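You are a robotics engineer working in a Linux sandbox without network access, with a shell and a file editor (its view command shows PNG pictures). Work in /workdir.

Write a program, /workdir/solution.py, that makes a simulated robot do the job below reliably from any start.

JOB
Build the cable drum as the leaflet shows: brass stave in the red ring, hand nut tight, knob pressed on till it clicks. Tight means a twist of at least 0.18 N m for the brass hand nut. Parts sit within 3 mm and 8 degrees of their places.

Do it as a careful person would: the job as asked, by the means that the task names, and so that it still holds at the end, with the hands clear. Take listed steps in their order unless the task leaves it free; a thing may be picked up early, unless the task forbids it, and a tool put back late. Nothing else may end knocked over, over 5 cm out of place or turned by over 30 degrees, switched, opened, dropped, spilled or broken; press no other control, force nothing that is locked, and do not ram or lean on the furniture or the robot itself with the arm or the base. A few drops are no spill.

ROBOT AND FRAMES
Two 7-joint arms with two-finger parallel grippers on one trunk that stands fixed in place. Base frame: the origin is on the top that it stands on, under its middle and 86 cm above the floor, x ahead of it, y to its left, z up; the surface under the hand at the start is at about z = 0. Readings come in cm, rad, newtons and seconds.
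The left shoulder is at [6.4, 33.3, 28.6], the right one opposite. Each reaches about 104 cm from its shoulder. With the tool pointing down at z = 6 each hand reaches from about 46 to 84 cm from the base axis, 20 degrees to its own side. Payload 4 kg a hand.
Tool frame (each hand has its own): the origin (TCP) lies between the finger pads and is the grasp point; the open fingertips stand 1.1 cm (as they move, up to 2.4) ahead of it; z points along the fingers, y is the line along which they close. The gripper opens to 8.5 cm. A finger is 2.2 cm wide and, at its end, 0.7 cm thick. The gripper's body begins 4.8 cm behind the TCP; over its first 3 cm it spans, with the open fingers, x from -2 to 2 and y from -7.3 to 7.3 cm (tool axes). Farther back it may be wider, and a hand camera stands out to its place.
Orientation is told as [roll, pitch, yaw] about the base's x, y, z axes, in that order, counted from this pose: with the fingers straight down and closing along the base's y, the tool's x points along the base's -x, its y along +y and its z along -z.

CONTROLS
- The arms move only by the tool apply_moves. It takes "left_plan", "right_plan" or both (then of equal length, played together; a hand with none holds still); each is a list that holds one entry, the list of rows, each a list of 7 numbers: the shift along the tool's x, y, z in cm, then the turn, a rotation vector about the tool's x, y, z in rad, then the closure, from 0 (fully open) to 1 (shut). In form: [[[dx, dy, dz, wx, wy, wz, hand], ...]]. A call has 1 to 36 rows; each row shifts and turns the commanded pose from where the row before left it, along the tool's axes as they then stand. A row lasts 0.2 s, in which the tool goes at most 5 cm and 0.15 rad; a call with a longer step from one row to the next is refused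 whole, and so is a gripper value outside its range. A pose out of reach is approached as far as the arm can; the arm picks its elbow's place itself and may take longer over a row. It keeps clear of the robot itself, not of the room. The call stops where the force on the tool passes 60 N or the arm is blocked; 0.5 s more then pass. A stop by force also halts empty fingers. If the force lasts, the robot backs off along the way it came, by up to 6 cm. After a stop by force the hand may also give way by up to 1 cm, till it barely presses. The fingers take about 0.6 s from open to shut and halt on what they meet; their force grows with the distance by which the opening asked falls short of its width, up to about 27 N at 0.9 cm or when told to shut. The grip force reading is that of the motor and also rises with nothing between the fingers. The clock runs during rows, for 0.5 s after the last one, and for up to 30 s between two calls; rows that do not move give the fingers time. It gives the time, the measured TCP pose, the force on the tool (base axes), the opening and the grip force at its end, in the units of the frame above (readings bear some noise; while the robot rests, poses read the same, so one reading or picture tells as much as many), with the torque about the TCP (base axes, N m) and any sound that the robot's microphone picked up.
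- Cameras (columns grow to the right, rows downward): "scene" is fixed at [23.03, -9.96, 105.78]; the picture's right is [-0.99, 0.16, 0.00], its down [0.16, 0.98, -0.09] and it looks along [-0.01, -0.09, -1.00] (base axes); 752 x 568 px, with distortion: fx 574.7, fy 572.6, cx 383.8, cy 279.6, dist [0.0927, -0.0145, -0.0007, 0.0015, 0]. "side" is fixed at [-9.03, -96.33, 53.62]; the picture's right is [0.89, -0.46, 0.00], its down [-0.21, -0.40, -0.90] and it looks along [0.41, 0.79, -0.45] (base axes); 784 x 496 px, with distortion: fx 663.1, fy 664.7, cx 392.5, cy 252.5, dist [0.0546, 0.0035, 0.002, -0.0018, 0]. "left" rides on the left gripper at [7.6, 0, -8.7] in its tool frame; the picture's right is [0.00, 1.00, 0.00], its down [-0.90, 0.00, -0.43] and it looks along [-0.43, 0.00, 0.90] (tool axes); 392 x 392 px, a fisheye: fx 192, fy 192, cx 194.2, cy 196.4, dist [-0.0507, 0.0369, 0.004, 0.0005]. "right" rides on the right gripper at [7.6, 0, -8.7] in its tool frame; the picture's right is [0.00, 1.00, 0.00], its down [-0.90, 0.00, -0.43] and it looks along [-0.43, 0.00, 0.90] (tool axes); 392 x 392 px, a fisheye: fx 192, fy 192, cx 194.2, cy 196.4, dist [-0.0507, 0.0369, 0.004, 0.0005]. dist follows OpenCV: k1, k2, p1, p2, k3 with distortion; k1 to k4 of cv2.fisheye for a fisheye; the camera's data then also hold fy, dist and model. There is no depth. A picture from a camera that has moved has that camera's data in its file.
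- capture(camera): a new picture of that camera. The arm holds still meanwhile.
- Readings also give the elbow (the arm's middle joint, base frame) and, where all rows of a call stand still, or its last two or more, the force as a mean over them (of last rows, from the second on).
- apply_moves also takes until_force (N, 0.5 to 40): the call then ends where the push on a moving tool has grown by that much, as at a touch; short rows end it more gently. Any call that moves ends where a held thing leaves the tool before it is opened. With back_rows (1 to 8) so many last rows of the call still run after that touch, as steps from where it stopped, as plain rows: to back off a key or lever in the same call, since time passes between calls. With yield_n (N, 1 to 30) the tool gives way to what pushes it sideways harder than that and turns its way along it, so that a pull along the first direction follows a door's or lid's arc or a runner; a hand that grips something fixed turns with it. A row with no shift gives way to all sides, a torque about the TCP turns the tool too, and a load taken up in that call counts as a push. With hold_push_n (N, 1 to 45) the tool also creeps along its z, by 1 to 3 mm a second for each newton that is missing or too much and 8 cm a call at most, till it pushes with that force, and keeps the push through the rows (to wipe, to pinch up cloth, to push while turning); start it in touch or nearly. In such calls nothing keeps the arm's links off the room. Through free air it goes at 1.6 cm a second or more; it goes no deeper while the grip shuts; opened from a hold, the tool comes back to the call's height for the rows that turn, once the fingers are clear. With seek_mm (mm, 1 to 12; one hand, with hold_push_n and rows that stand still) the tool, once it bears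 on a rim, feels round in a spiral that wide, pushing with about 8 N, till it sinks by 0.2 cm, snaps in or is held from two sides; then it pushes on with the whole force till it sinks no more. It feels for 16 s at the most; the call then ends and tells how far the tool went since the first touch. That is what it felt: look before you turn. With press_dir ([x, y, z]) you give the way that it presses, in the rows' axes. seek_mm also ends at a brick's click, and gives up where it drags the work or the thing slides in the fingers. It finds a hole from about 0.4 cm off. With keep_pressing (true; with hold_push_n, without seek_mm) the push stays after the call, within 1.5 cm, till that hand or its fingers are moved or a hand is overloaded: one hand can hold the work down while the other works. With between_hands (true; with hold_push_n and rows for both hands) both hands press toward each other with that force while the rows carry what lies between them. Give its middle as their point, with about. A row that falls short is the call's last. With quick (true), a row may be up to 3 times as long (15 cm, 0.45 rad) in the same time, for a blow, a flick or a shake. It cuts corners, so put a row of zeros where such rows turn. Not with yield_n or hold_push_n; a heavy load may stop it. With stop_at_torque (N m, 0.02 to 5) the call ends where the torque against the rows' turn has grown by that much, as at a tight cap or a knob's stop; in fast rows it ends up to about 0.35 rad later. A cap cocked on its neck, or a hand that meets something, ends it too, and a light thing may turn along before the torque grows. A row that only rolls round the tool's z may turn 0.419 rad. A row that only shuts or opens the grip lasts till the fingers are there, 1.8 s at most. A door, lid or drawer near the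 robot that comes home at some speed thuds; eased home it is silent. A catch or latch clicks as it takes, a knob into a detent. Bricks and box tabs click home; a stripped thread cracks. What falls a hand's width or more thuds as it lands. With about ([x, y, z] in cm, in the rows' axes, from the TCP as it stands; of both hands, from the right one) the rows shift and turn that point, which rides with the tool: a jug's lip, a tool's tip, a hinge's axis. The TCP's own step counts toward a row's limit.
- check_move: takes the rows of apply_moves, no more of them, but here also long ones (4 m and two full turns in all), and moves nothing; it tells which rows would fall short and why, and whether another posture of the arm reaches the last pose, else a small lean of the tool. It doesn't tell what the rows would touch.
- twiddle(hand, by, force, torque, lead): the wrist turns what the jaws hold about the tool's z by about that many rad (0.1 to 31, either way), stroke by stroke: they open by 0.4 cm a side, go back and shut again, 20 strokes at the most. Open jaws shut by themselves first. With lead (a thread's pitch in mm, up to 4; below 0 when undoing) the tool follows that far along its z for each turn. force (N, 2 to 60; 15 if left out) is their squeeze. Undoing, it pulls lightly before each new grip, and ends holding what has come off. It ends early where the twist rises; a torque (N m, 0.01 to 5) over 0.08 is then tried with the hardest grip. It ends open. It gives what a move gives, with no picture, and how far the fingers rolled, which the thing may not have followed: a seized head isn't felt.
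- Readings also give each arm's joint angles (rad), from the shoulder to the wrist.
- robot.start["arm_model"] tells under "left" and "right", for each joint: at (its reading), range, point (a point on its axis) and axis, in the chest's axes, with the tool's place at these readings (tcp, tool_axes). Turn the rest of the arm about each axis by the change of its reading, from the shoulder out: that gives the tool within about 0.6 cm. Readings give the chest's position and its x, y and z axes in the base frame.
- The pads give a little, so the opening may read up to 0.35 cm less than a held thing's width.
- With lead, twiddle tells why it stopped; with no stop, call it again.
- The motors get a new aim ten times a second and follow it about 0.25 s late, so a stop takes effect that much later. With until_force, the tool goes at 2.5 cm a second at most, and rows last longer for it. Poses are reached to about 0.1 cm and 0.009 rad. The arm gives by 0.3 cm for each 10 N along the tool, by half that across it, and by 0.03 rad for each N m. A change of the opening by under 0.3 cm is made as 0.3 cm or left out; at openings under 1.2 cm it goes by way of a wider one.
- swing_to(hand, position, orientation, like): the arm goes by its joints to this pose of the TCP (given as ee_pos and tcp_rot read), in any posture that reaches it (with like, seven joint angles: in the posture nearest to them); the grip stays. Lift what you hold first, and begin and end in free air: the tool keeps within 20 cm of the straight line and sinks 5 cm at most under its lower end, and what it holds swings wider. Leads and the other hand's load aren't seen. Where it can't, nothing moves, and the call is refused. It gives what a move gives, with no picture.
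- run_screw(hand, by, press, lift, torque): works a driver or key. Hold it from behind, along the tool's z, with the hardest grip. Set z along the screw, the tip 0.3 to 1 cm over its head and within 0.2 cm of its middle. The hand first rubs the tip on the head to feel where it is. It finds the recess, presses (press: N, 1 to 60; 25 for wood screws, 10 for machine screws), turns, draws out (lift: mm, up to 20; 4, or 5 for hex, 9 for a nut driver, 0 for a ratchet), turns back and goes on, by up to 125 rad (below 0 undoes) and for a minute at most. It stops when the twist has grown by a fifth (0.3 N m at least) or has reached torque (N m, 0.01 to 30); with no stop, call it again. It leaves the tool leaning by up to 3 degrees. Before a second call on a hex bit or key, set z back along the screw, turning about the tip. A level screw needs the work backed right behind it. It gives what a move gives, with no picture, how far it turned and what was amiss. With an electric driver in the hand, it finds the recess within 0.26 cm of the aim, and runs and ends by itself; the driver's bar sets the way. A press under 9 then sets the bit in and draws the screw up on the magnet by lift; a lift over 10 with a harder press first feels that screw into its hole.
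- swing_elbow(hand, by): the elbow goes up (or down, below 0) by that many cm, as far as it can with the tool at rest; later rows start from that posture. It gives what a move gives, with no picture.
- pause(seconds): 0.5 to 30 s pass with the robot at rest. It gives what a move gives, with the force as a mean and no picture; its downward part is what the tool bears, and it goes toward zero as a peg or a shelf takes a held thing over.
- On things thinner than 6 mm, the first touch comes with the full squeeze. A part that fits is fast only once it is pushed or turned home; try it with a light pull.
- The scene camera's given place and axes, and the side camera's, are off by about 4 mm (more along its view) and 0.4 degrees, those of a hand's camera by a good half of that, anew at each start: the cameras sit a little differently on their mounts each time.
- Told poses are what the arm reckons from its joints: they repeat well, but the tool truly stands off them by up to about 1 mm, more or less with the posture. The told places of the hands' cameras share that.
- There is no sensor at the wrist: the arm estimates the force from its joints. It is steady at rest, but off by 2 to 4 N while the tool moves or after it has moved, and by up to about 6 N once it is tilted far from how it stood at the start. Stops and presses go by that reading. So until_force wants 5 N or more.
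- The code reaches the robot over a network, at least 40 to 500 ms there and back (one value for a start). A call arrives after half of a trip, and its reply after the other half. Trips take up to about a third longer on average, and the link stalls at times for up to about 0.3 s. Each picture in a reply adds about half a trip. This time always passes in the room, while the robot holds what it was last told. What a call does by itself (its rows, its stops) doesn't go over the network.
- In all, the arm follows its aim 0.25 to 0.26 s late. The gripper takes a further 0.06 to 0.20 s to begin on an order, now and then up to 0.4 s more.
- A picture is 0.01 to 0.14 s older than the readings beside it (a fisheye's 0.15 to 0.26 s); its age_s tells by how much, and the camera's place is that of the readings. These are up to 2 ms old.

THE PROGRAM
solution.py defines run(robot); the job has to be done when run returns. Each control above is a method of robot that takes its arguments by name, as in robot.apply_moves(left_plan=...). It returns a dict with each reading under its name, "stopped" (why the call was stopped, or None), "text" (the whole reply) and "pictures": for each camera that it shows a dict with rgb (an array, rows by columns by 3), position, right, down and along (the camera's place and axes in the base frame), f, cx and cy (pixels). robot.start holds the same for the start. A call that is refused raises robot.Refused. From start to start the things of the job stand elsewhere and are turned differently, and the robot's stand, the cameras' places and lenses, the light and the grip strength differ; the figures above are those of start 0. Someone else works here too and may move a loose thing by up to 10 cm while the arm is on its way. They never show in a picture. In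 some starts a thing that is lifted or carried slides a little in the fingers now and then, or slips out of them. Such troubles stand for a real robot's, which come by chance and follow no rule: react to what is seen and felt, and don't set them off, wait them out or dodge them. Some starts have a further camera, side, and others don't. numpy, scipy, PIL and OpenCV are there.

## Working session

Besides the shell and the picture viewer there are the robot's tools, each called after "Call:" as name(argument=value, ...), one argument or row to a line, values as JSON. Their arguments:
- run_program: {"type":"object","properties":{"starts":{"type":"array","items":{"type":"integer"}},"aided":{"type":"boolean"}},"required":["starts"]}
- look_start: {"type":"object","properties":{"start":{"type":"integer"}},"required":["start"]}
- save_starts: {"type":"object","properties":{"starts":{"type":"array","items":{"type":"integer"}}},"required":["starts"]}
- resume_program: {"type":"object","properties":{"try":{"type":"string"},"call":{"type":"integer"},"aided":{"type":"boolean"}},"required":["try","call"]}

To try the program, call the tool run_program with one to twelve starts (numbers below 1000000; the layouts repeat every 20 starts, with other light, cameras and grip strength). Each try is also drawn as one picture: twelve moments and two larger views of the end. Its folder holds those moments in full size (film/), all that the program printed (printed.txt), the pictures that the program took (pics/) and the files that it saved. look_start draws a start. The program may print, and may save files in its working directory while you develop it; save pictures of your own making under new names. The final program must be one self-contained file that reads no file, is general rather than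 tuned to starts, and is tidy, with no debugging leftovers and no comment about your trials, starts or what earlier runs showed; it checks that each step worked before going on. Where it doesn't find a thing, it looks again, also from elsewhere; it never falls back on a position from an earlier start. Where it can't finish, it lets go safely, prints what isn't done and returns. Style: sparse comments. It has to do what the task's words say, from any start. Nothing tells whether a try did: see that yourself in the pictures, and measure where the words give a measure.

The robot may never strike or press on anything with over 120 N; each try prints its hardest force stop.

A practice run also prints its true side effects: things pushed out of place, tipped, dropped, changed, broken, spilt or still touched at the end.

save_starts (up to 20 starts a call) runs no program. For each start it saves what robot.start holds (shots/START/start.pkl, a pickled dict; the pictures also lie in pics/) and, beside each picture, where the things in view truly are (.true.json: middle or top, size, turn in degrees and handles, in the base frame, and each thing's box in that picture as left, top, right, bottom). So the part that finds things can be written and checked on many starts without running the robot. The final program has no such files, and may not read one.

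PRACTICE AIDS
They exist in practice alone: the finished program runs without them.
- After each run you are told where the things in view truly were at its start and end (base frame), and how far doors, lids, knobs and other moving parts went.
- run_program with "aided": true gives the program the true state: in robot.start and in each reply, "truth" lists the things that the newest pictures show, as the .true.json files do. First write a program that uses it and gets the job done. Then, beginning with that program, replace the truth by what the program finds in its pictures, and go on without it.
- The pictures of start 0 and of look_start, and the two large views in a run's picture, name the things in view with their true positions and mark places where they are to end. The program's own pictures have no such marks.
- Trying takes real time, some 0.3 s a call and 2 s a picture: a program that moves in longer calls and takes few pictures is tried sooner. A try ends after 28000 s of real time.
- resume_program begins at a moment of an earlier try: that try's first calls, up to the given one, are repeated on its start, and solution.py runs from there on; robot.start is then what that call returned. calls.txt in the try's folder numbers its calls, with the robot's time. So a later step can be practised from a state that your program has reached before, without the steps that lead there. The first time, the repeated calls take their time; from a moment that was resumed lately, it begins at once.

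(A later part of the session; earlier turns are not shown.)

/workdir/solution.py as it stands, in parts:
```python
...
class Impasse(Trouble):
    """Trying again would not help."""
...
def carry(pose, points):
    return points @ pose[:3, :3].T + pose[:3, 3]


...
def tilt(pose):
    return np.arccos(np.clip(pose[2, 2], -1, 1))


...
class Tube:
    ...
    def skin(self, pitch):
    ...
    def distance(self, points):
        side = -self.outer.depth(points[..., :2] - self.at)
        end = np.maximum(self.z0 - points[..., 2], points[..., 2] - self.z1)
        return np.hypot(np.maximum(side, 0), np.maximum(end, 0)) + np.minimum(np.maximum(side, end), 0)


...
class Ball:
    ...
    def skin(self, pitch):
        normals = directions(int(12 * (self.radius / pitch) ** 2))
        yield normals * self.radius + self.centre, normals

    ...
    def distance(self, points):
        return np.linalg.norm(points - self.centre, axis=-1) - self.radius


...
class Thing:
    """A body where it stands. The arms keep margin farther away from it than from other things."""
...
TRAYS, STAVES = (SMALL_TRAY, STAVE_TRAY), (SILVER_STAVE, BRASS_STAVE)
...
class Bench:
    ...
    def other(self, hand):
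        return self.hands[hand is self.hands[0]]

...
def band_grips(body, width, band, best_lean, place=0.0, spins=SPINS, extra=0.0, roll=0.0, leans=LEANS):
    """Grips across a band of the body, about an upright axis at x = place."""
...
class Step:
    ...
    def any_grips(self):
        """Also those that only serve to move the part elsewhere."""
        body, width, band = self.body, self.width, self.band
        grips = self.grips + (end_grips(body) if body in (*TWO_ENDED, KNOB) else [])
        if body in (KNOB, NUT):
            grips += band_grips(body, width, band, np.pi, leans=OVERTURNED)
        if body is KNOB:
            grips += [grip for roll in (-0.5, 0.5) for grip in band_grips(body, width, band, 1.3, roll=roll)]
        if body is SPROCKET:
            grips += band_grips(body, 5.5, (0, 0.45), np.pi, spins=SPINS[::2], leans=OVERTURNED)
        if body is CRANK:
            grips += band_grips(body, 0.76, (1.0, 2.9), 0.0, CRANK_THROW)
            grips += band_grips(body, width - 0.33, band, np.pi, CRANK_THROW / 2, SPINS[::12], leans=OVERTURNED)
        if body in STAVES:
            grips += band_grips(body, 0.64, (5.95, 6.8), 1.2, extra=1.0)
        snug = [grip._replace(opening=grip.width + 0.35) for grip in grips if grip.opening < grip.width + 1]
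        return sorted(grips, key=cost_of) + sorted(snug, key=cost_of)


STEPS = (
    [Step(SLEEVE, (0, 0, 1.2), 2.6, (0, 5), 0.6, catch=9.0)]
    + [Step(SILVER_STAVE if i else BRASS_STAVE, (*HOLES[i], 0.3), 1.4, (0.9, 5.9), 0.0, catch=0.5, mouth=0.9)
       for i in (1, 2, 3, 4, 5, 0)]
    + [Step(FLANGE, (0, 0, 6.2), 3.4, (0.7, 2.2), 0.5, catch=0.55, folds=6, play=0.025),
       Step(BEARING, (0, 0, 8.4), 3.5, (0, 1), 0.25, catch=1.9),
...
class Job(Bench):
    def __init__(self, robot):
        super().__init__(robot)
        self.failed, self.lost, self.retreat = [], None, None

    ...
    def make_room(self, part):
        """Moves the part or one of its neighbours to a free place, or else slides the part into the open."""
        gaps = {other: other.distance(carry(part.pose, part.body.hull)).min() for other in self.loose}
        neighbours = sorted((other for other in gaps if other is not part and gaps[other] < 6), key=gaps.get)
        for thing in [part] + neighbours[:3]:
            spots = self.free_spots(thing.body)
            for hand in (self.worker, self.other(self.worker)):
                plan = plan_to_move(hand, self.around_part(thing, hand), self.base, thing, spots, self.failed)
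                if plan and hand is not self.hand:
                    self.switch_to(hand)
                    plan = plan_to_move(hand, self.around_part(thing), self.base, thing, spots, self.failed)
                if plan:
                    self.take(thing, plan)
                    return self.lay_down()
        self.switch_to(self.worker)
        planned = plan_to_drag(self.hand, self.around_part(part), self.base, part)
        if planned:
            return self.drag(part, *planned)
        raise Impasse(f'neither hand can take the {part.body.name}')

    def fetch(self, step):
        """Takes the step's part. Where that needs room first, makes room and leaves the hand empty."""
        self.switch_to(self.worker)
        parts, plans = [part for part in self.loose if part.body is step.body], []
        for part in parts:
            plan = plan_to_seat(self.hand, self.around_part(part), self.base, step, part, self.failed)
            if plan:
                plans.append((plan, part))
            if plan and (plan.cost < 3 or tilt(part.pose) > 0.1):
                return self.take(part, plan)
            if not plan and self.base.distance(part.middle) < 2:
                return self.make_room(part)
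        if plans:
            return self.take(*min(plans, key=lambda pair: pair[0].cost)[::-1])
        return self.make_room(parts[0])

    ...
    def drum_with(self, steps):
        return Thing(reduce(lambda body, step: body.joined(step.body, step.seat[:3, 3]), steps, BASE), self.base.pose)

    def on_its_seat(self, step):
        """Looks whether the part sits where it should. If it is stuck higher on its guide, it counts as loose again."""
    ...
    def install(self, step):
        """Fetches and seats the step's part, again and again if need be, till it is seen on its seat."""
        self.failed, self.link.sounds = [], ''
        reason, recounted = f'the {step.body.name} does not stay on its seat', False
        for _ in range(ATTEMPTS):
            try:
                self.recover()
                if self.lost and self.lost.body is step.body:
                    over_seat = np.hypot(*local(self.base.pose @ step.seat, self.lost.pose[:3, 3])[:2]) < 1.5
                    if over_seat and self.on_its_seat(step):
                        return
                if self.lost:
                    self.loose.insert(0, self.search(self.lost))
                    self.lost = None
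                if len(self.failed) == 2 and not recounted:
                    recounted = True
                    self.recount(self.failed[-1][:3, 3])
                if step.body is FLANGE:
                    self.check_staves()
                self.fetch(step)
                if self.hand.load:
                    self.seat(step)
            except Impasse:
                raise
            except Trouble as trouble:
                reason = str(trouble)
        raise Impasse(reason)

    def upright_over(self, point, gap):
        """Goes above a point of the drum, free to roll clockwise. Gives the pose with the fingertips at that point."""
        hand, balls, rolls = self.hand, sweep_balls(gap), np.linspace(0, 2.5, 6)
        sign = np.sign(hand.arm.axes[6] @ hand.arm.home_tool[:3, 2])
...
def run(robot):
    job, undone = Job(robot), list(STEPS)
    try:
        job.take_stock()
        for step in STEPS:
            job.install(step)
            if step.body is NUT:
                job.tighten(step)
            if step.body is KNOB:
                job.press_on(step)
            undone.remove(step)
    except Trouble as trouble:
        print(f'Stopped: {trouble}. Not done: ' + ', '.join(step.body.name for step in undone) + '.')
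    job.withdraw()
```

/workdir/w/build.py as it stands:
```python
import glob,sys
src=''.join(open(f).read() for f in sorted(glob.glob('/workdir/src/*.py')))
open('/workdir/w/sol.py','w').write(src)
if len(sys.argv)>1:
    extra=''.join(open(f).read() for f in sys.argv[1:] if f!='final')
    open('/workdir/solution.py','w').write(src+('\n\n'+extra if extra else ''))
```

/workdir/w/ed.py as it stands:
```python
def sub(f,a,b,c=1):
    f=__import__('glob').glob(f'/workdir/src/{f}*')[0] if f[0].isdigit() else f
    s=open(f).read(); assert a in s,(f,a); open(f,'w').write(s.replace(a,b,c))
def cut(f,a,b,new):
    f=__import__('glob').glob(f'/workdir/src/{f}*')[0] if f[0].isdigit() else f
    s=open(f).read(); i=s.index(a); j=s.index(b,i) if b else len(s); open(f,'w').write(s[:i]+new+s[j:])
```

```bash
cd /workdir && export OMP_NUM_THREADS=1 && python3 - <<'E'
import sys; sys.path.insert(0,'w')
from ed import *
sub('90','self.failed, self.lost, self.retreat = [], None, None','self.failed, self.aside, self.lost, self.retreat = [], [], None, None')
sub('90','''        gaps = {other: other.distance(carry(part.pose, part.body.hull)).min() for other in self.loose}
''','''        standing = {Thing(step.body, self.base.pose @ step.seat): step for step in self.seated
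                    if step.body in STAVES and part.body in STAVES and tilt(part.pose) > 0.1}
        gaps = {other: other.distance(carry(part.pose, part.body.skin[0])).min() for other in [*self.loose, *standing]}
''')
sub('90','''        for thing in [part] + neighbours[:3]:
            spots''','''        for thing in [part] + neighbours[:3]:
            if thing in standing:
                self.seated.remove(standing[thing])
                self.aside.append(standing[thing])
                self.loose.append(thing)
                self.base = self.drum_with(self.seated)
            spots''')
sub('90','''        for part in parts:
            plan = plan_to_seat''','''        for part in sorted(parts, key=lambda part: self.base.distance(part.middle) >= 2):
            plan = plan_to_seat''')
sub('90','''                    if over_seat and self.on_its_seat(step):
                        return
''','''                    if over_seat and self.on_its_seat(step):
                        break
''')
sub('90','''                reason = str(trouble)
        raise Impasse(reason)
''','''                reason = str(trouble)
        else:
            raise Impasse(reason)
        if self.aside:  # staves that were taken out to make room
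            self.install(self.aside.pop())
''')
sub('90','''        print(f'Stopped: {trouble}. Not done: ' + ', '.join(step.body.name for step in undone) + '.')''',
'''        names = [step.body.name for step in STEPS if step in undone or step not in job.seated]
        print(f'Stopped: {trouble}. Not done: {", ".join(names)}.')''')
sub('80','''            grips += band_grips(body, 0.64, (5.95, 6.8), 1.2, extra=1.0)
''','''            grips += band_grips(body, width, (5.0, 5.9), 0.8) + band_grips(body, 0.64, (5.95, 6.8), 1.2, extra=1.0)
''')
E
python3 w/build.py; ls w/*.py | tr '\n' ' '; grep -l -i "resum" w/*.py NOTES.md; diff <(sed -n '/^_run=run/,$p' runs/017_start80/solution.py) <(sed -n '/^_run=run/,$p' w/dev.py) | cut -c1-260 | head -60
```

```text
w/a1.py w/a2.py w/a3.py w/a4.py w/a5.py w/a6.py w/b1.py w/b10.py w/b11.py w/b12.py w/b13.py w/b2.py w/b3.py w/b4.py w/b5.py w/b6.py w/b7.py w/b8.py w/b9.py w/build.py w/c1.py w/c2.py w/c3.py w/c4.py w/c5.py w/cl.py w/col.py w/crop.py w/d1.py w/dbg.py w/dev.py w/drop.py w/e2.py w/e3.py w/e4.py w/ed.py w/final_015.py w/final_026.py w/final_028.py w/g1.py w/k1.py w/k2.py w/k3.py w/k4.py w/k5.py w/list.py w/list2.py w/load.py w/m1.py w/mk.py w/mock.py w/mont.py w/o1.py w/orth.py w/p1.py w/p2.py w/p3.py w/p4.py w/p5.py w/p6.py w/p7.py w/pl.py w/pm.py w/prof.py w/r1.py w/r2.py w/r3.py w/rec.py w/replay.py w/resume.py w/room.py w/s1.py w/s2.py w/s3.py w/s4.py w/s5.py w/s6.py w/shape.py w/slides.py w/sn.py w/snap.py w/sol.py w/stats.py w/t1.py w/t10.py w/t11.py w/t12.py w/t13.py w/t2.py w/t3.py w/t4.py w/t5.py w/t6.py w/t7.py w/t8.py w/t9.py w/v0.py w/v1.py w/vl.py w/why.py w/world.py w/x1.py w/x2.py w/x3.py w/x4.py w/x5.py w/x6.py w/xlib.py w/c5.py
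w/resume.py
w/x1.py
NOTES.md
13,32d12
< 
< def run(robot):
<     B={b.name:b for b in globals().values() if isinstance(b,Body) and b not in (FULL_RACK,FULL_POST)}
<     pic=list(robot.start['pictures'].values())[0]
<     O=[_pickle.load(open(f'/workdir/cases/{c}.pkl','rb')) for c in ('016_80:247','016_97:198','016_92:647','016_87:588','016_93:284')]
<     o=min(O,key=lambda o:np.linalg.norm(np.subtract(o['shots'][-1][2]['position'],pic['position']))); print(o['id'])
<     R=_D.R=Recorder(robot); R.start=o['start']; j=Job(R); j.set_room(o['leaflet']); j.base=Thing(BASE,o['base']); j.seated=list(STEPS[:o['k']]); j.base=j.drum_with(j.seated)
<     j.trays=[Thing(b,p) for b,p in zip((STAVE_TRAY,SMALL_TRAY),o['trays'])]; j.loose=[Thing(B[n],p) for n,p in o['loose']]
<     j.hand=j.worker=j.hands[HANDS.index(o['shots'][0][1])]; j.hand.mount.pose=o['mount']; S=[]
<     for c in o['shots']: j.link.readings=c[3]; S.append(j.shot(c[1],c[2]))
<     j.shots=S; j.link.call('pause',seconds=.5); j.hand.closure=float(np.clip(1-j.hand.gap/OPEN,0,1))
<     step=STEPS[o['k']]; j.lost=Thing(step.body,o['old'])
<     try:
<         j.install(step)
<         if step.body is KNOB: j.press_on(step)
<         print('done')
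<     except Trouble as t: print('stopped',t)
<     except Exception: print(_tb.format_exc()[-900:])
<     finally:
<         _pickle.dump((R.start,R.log),open('rec.pkl','wb')); _pickle.dump(_D.marks,open('marks.pkl','wb')); open('dev.txt','w').write('\n'.join(_D.lines)+'\n'); print('\n'.join(_D.brief))
```

```bash
cd /workdir && cmp solution.py w/final_028.py && echo same && wc -l solution.py && diff -r src src_028 | head -150; nproc; ls
```

```text
same
2282 solution.py
diff -r src/80_grip.py src_028/80_grip.py
80c80
<             grips += band_grips(body, width, (5.0, 5.9), 0.8) + band_grips(body, 0.64, (5.95, 6.8), 1.2, extra=1.0)
---
>             grips += band_grips(body, 0.64, (5.95, 6.8), 1.2, extra=1.0)
diff -r src/90_job.py src_028/90_job.py
12c12
<         self.failed, self.aside, self.lost, self.retreat = [], [], None, None
---
>         self.failed, self.lost, self.retreat = [], None, None
123,125c123
<         standing = {Thing(step.body, self.base.pose @ step.seat): step for step in self.seated
<                     if step.body in STAVES and part.body in STAVES and tilt(part.pose) > 0.1}
<         gaps = {other: other.distance(carry(part.pose, part.body.skin[0])).min() for other in [*self.loose, *standing]}
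---
>         gaps = {other: other.distance(carry(part.pose, part.body.hull)).min() for other in self.loose}
128,132d125
<             if thing in standing:
<                 self.seated.remove(standing[thing])
<                 self.aside.append(standing[thing])
<                 self.loose.append(thing)
<                 self.base = self.drum_with(self.seated)
152c145
<         for part in sorted(parts, key=lambda part: self.base.distance(part.middle) >= 2):
---
>         for part in parts:
287c280
<                         break
---
>                         return
303,306c296
<         else:
<             raise Impasse(reason)
<         if self.aside:  # staves that were taken out to make room
<             self.install(self.aside.pop())
---
>         raise Impasse(reason)
424,425c414
<         names = [step.body.name for step in STEPS if step in undone or step not in job.seated]
<         print(f'Stopped: {trouble}. Not done: {", ".join(names)}.')
---
>         print(f'Stopped: {trouble}. Not done: ' + ', '.join(step.body.name for step in undone) + '.')
2
cases
pics
runs
shots
snaps
solution.py
src
src_010
src_012
src_013
src_014
src_015
src_016
src_020
src_023
src_026
src_028
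start0
w
```

```bash
cd /workdir && python3 -m py_compile solution.py && echo compiles; grep -nE '^(import|from) ' solution.py; echo '--- file access / aids:'; grep -nE 'open\(|pickle|np\.load|np\.save|imread|imwrite|truth|\.json|os\.' solution.py; echo '--- prints:'; grep -n 'print(' solution.py; echo '--- long lines:'; awk 'length>120' solution.py | wc -l; echo '--- comments on trials:'; grep -niE '#.*(trial|earlier run|start [0-9]|debug|todo)' solution.py; sed -n '/^def run(/,$p' solution.py
```

```text
compiles
2:import copy
3:import itertools
4:from collections import namedtuple
5:from contextlib import suppress
6:from functools import cached_property, lru_cache, reduce
7:from operator import attrgetter, itemgetter
9:import cv2
10:import numpy as np
11:from scipy import ndimage
12:from scipy.sparse.csgraph import dijkstra
13:from scipy.spatial import cKDTree
14:from scipy.spatial.transform import Rotation
--- file access / aids:
--- prints:
2281:        print(f'Stopped: {trouble}. Not done: ' + ', '.join(step.body.name for step in undone) + '.')
--- long lines:
0
--- comments on trials:
def run(robot):
    job, undone = Job(robot), list(STEPS)
    try:
        job.take_stock()
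        for step in STEPS:
            job.install(step)
            if step.body is NUT:
                job.tighten(step)
            if step.body is KNOB:
                job.press_on(step)
            undone.remove(step)
    except Trouble as trouble:
        print(f'Stopped: {trouble}. Not done: ' + ', '.join(step.body.name for step in undone) + '.')
    job.withdraw()
```

```bash
cd /workdir && ls runs | grep -E '^02[678]' | tr '\n' ' '; echo; for d in runs/028_start*/; do echo "== $d calls: $(wc -l < $d/calls.txt)"; cat $d/printed.txt 2>/dev/null | head -5; done; ls runs/028_start114 | head -20
```

```text
026_start100 026_start101 026_start102 026_start103 026_start104 026_start105 026_start106 026_start107 026_start108 026_start109 026_start110 026_start111 027_start100 027_start111 027_start4 027_start9 028_start112 028_start113 028_start114 028_start115 028_start116 028_start117 028_start118 028_start119 028_start120 028_start123 028_start127 028_start131 
== runs/028_start112/ calls: 530
== runs/028_start113/ calls: 562
== runs/028_start114/ calls: 223
Stopped: neither hand can take the brass stave. Not done: brass stave, top flange, bearing, collar, sprocket, crank arm, washer, hand nut, knob.
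== runs/028_start115/ calls: 505
== runs/028_start116/ calls: 484
== runs/028_start117/ calls: 500
== runs/028_start118/ calls: 657
== runs/028_start119/ calls: 482
== runs/028_start120/ calls: 505
== runs/028_start123/ calls: 554
== runs/028_start127/ calls: 498
== runs/028_start131/ calls: 478
calls.txt
film
film.png
pics
printed.txt
solution.py
```

```bash
cd /workdir && cmp solution.py runs/028_start114/solution.py && cmp solution.py runs/028_start131/solution.py && echo "solution.py is the file of the last batch"; rm -rf __pycache__
```

```text
solution.py is the file of the last batch
```

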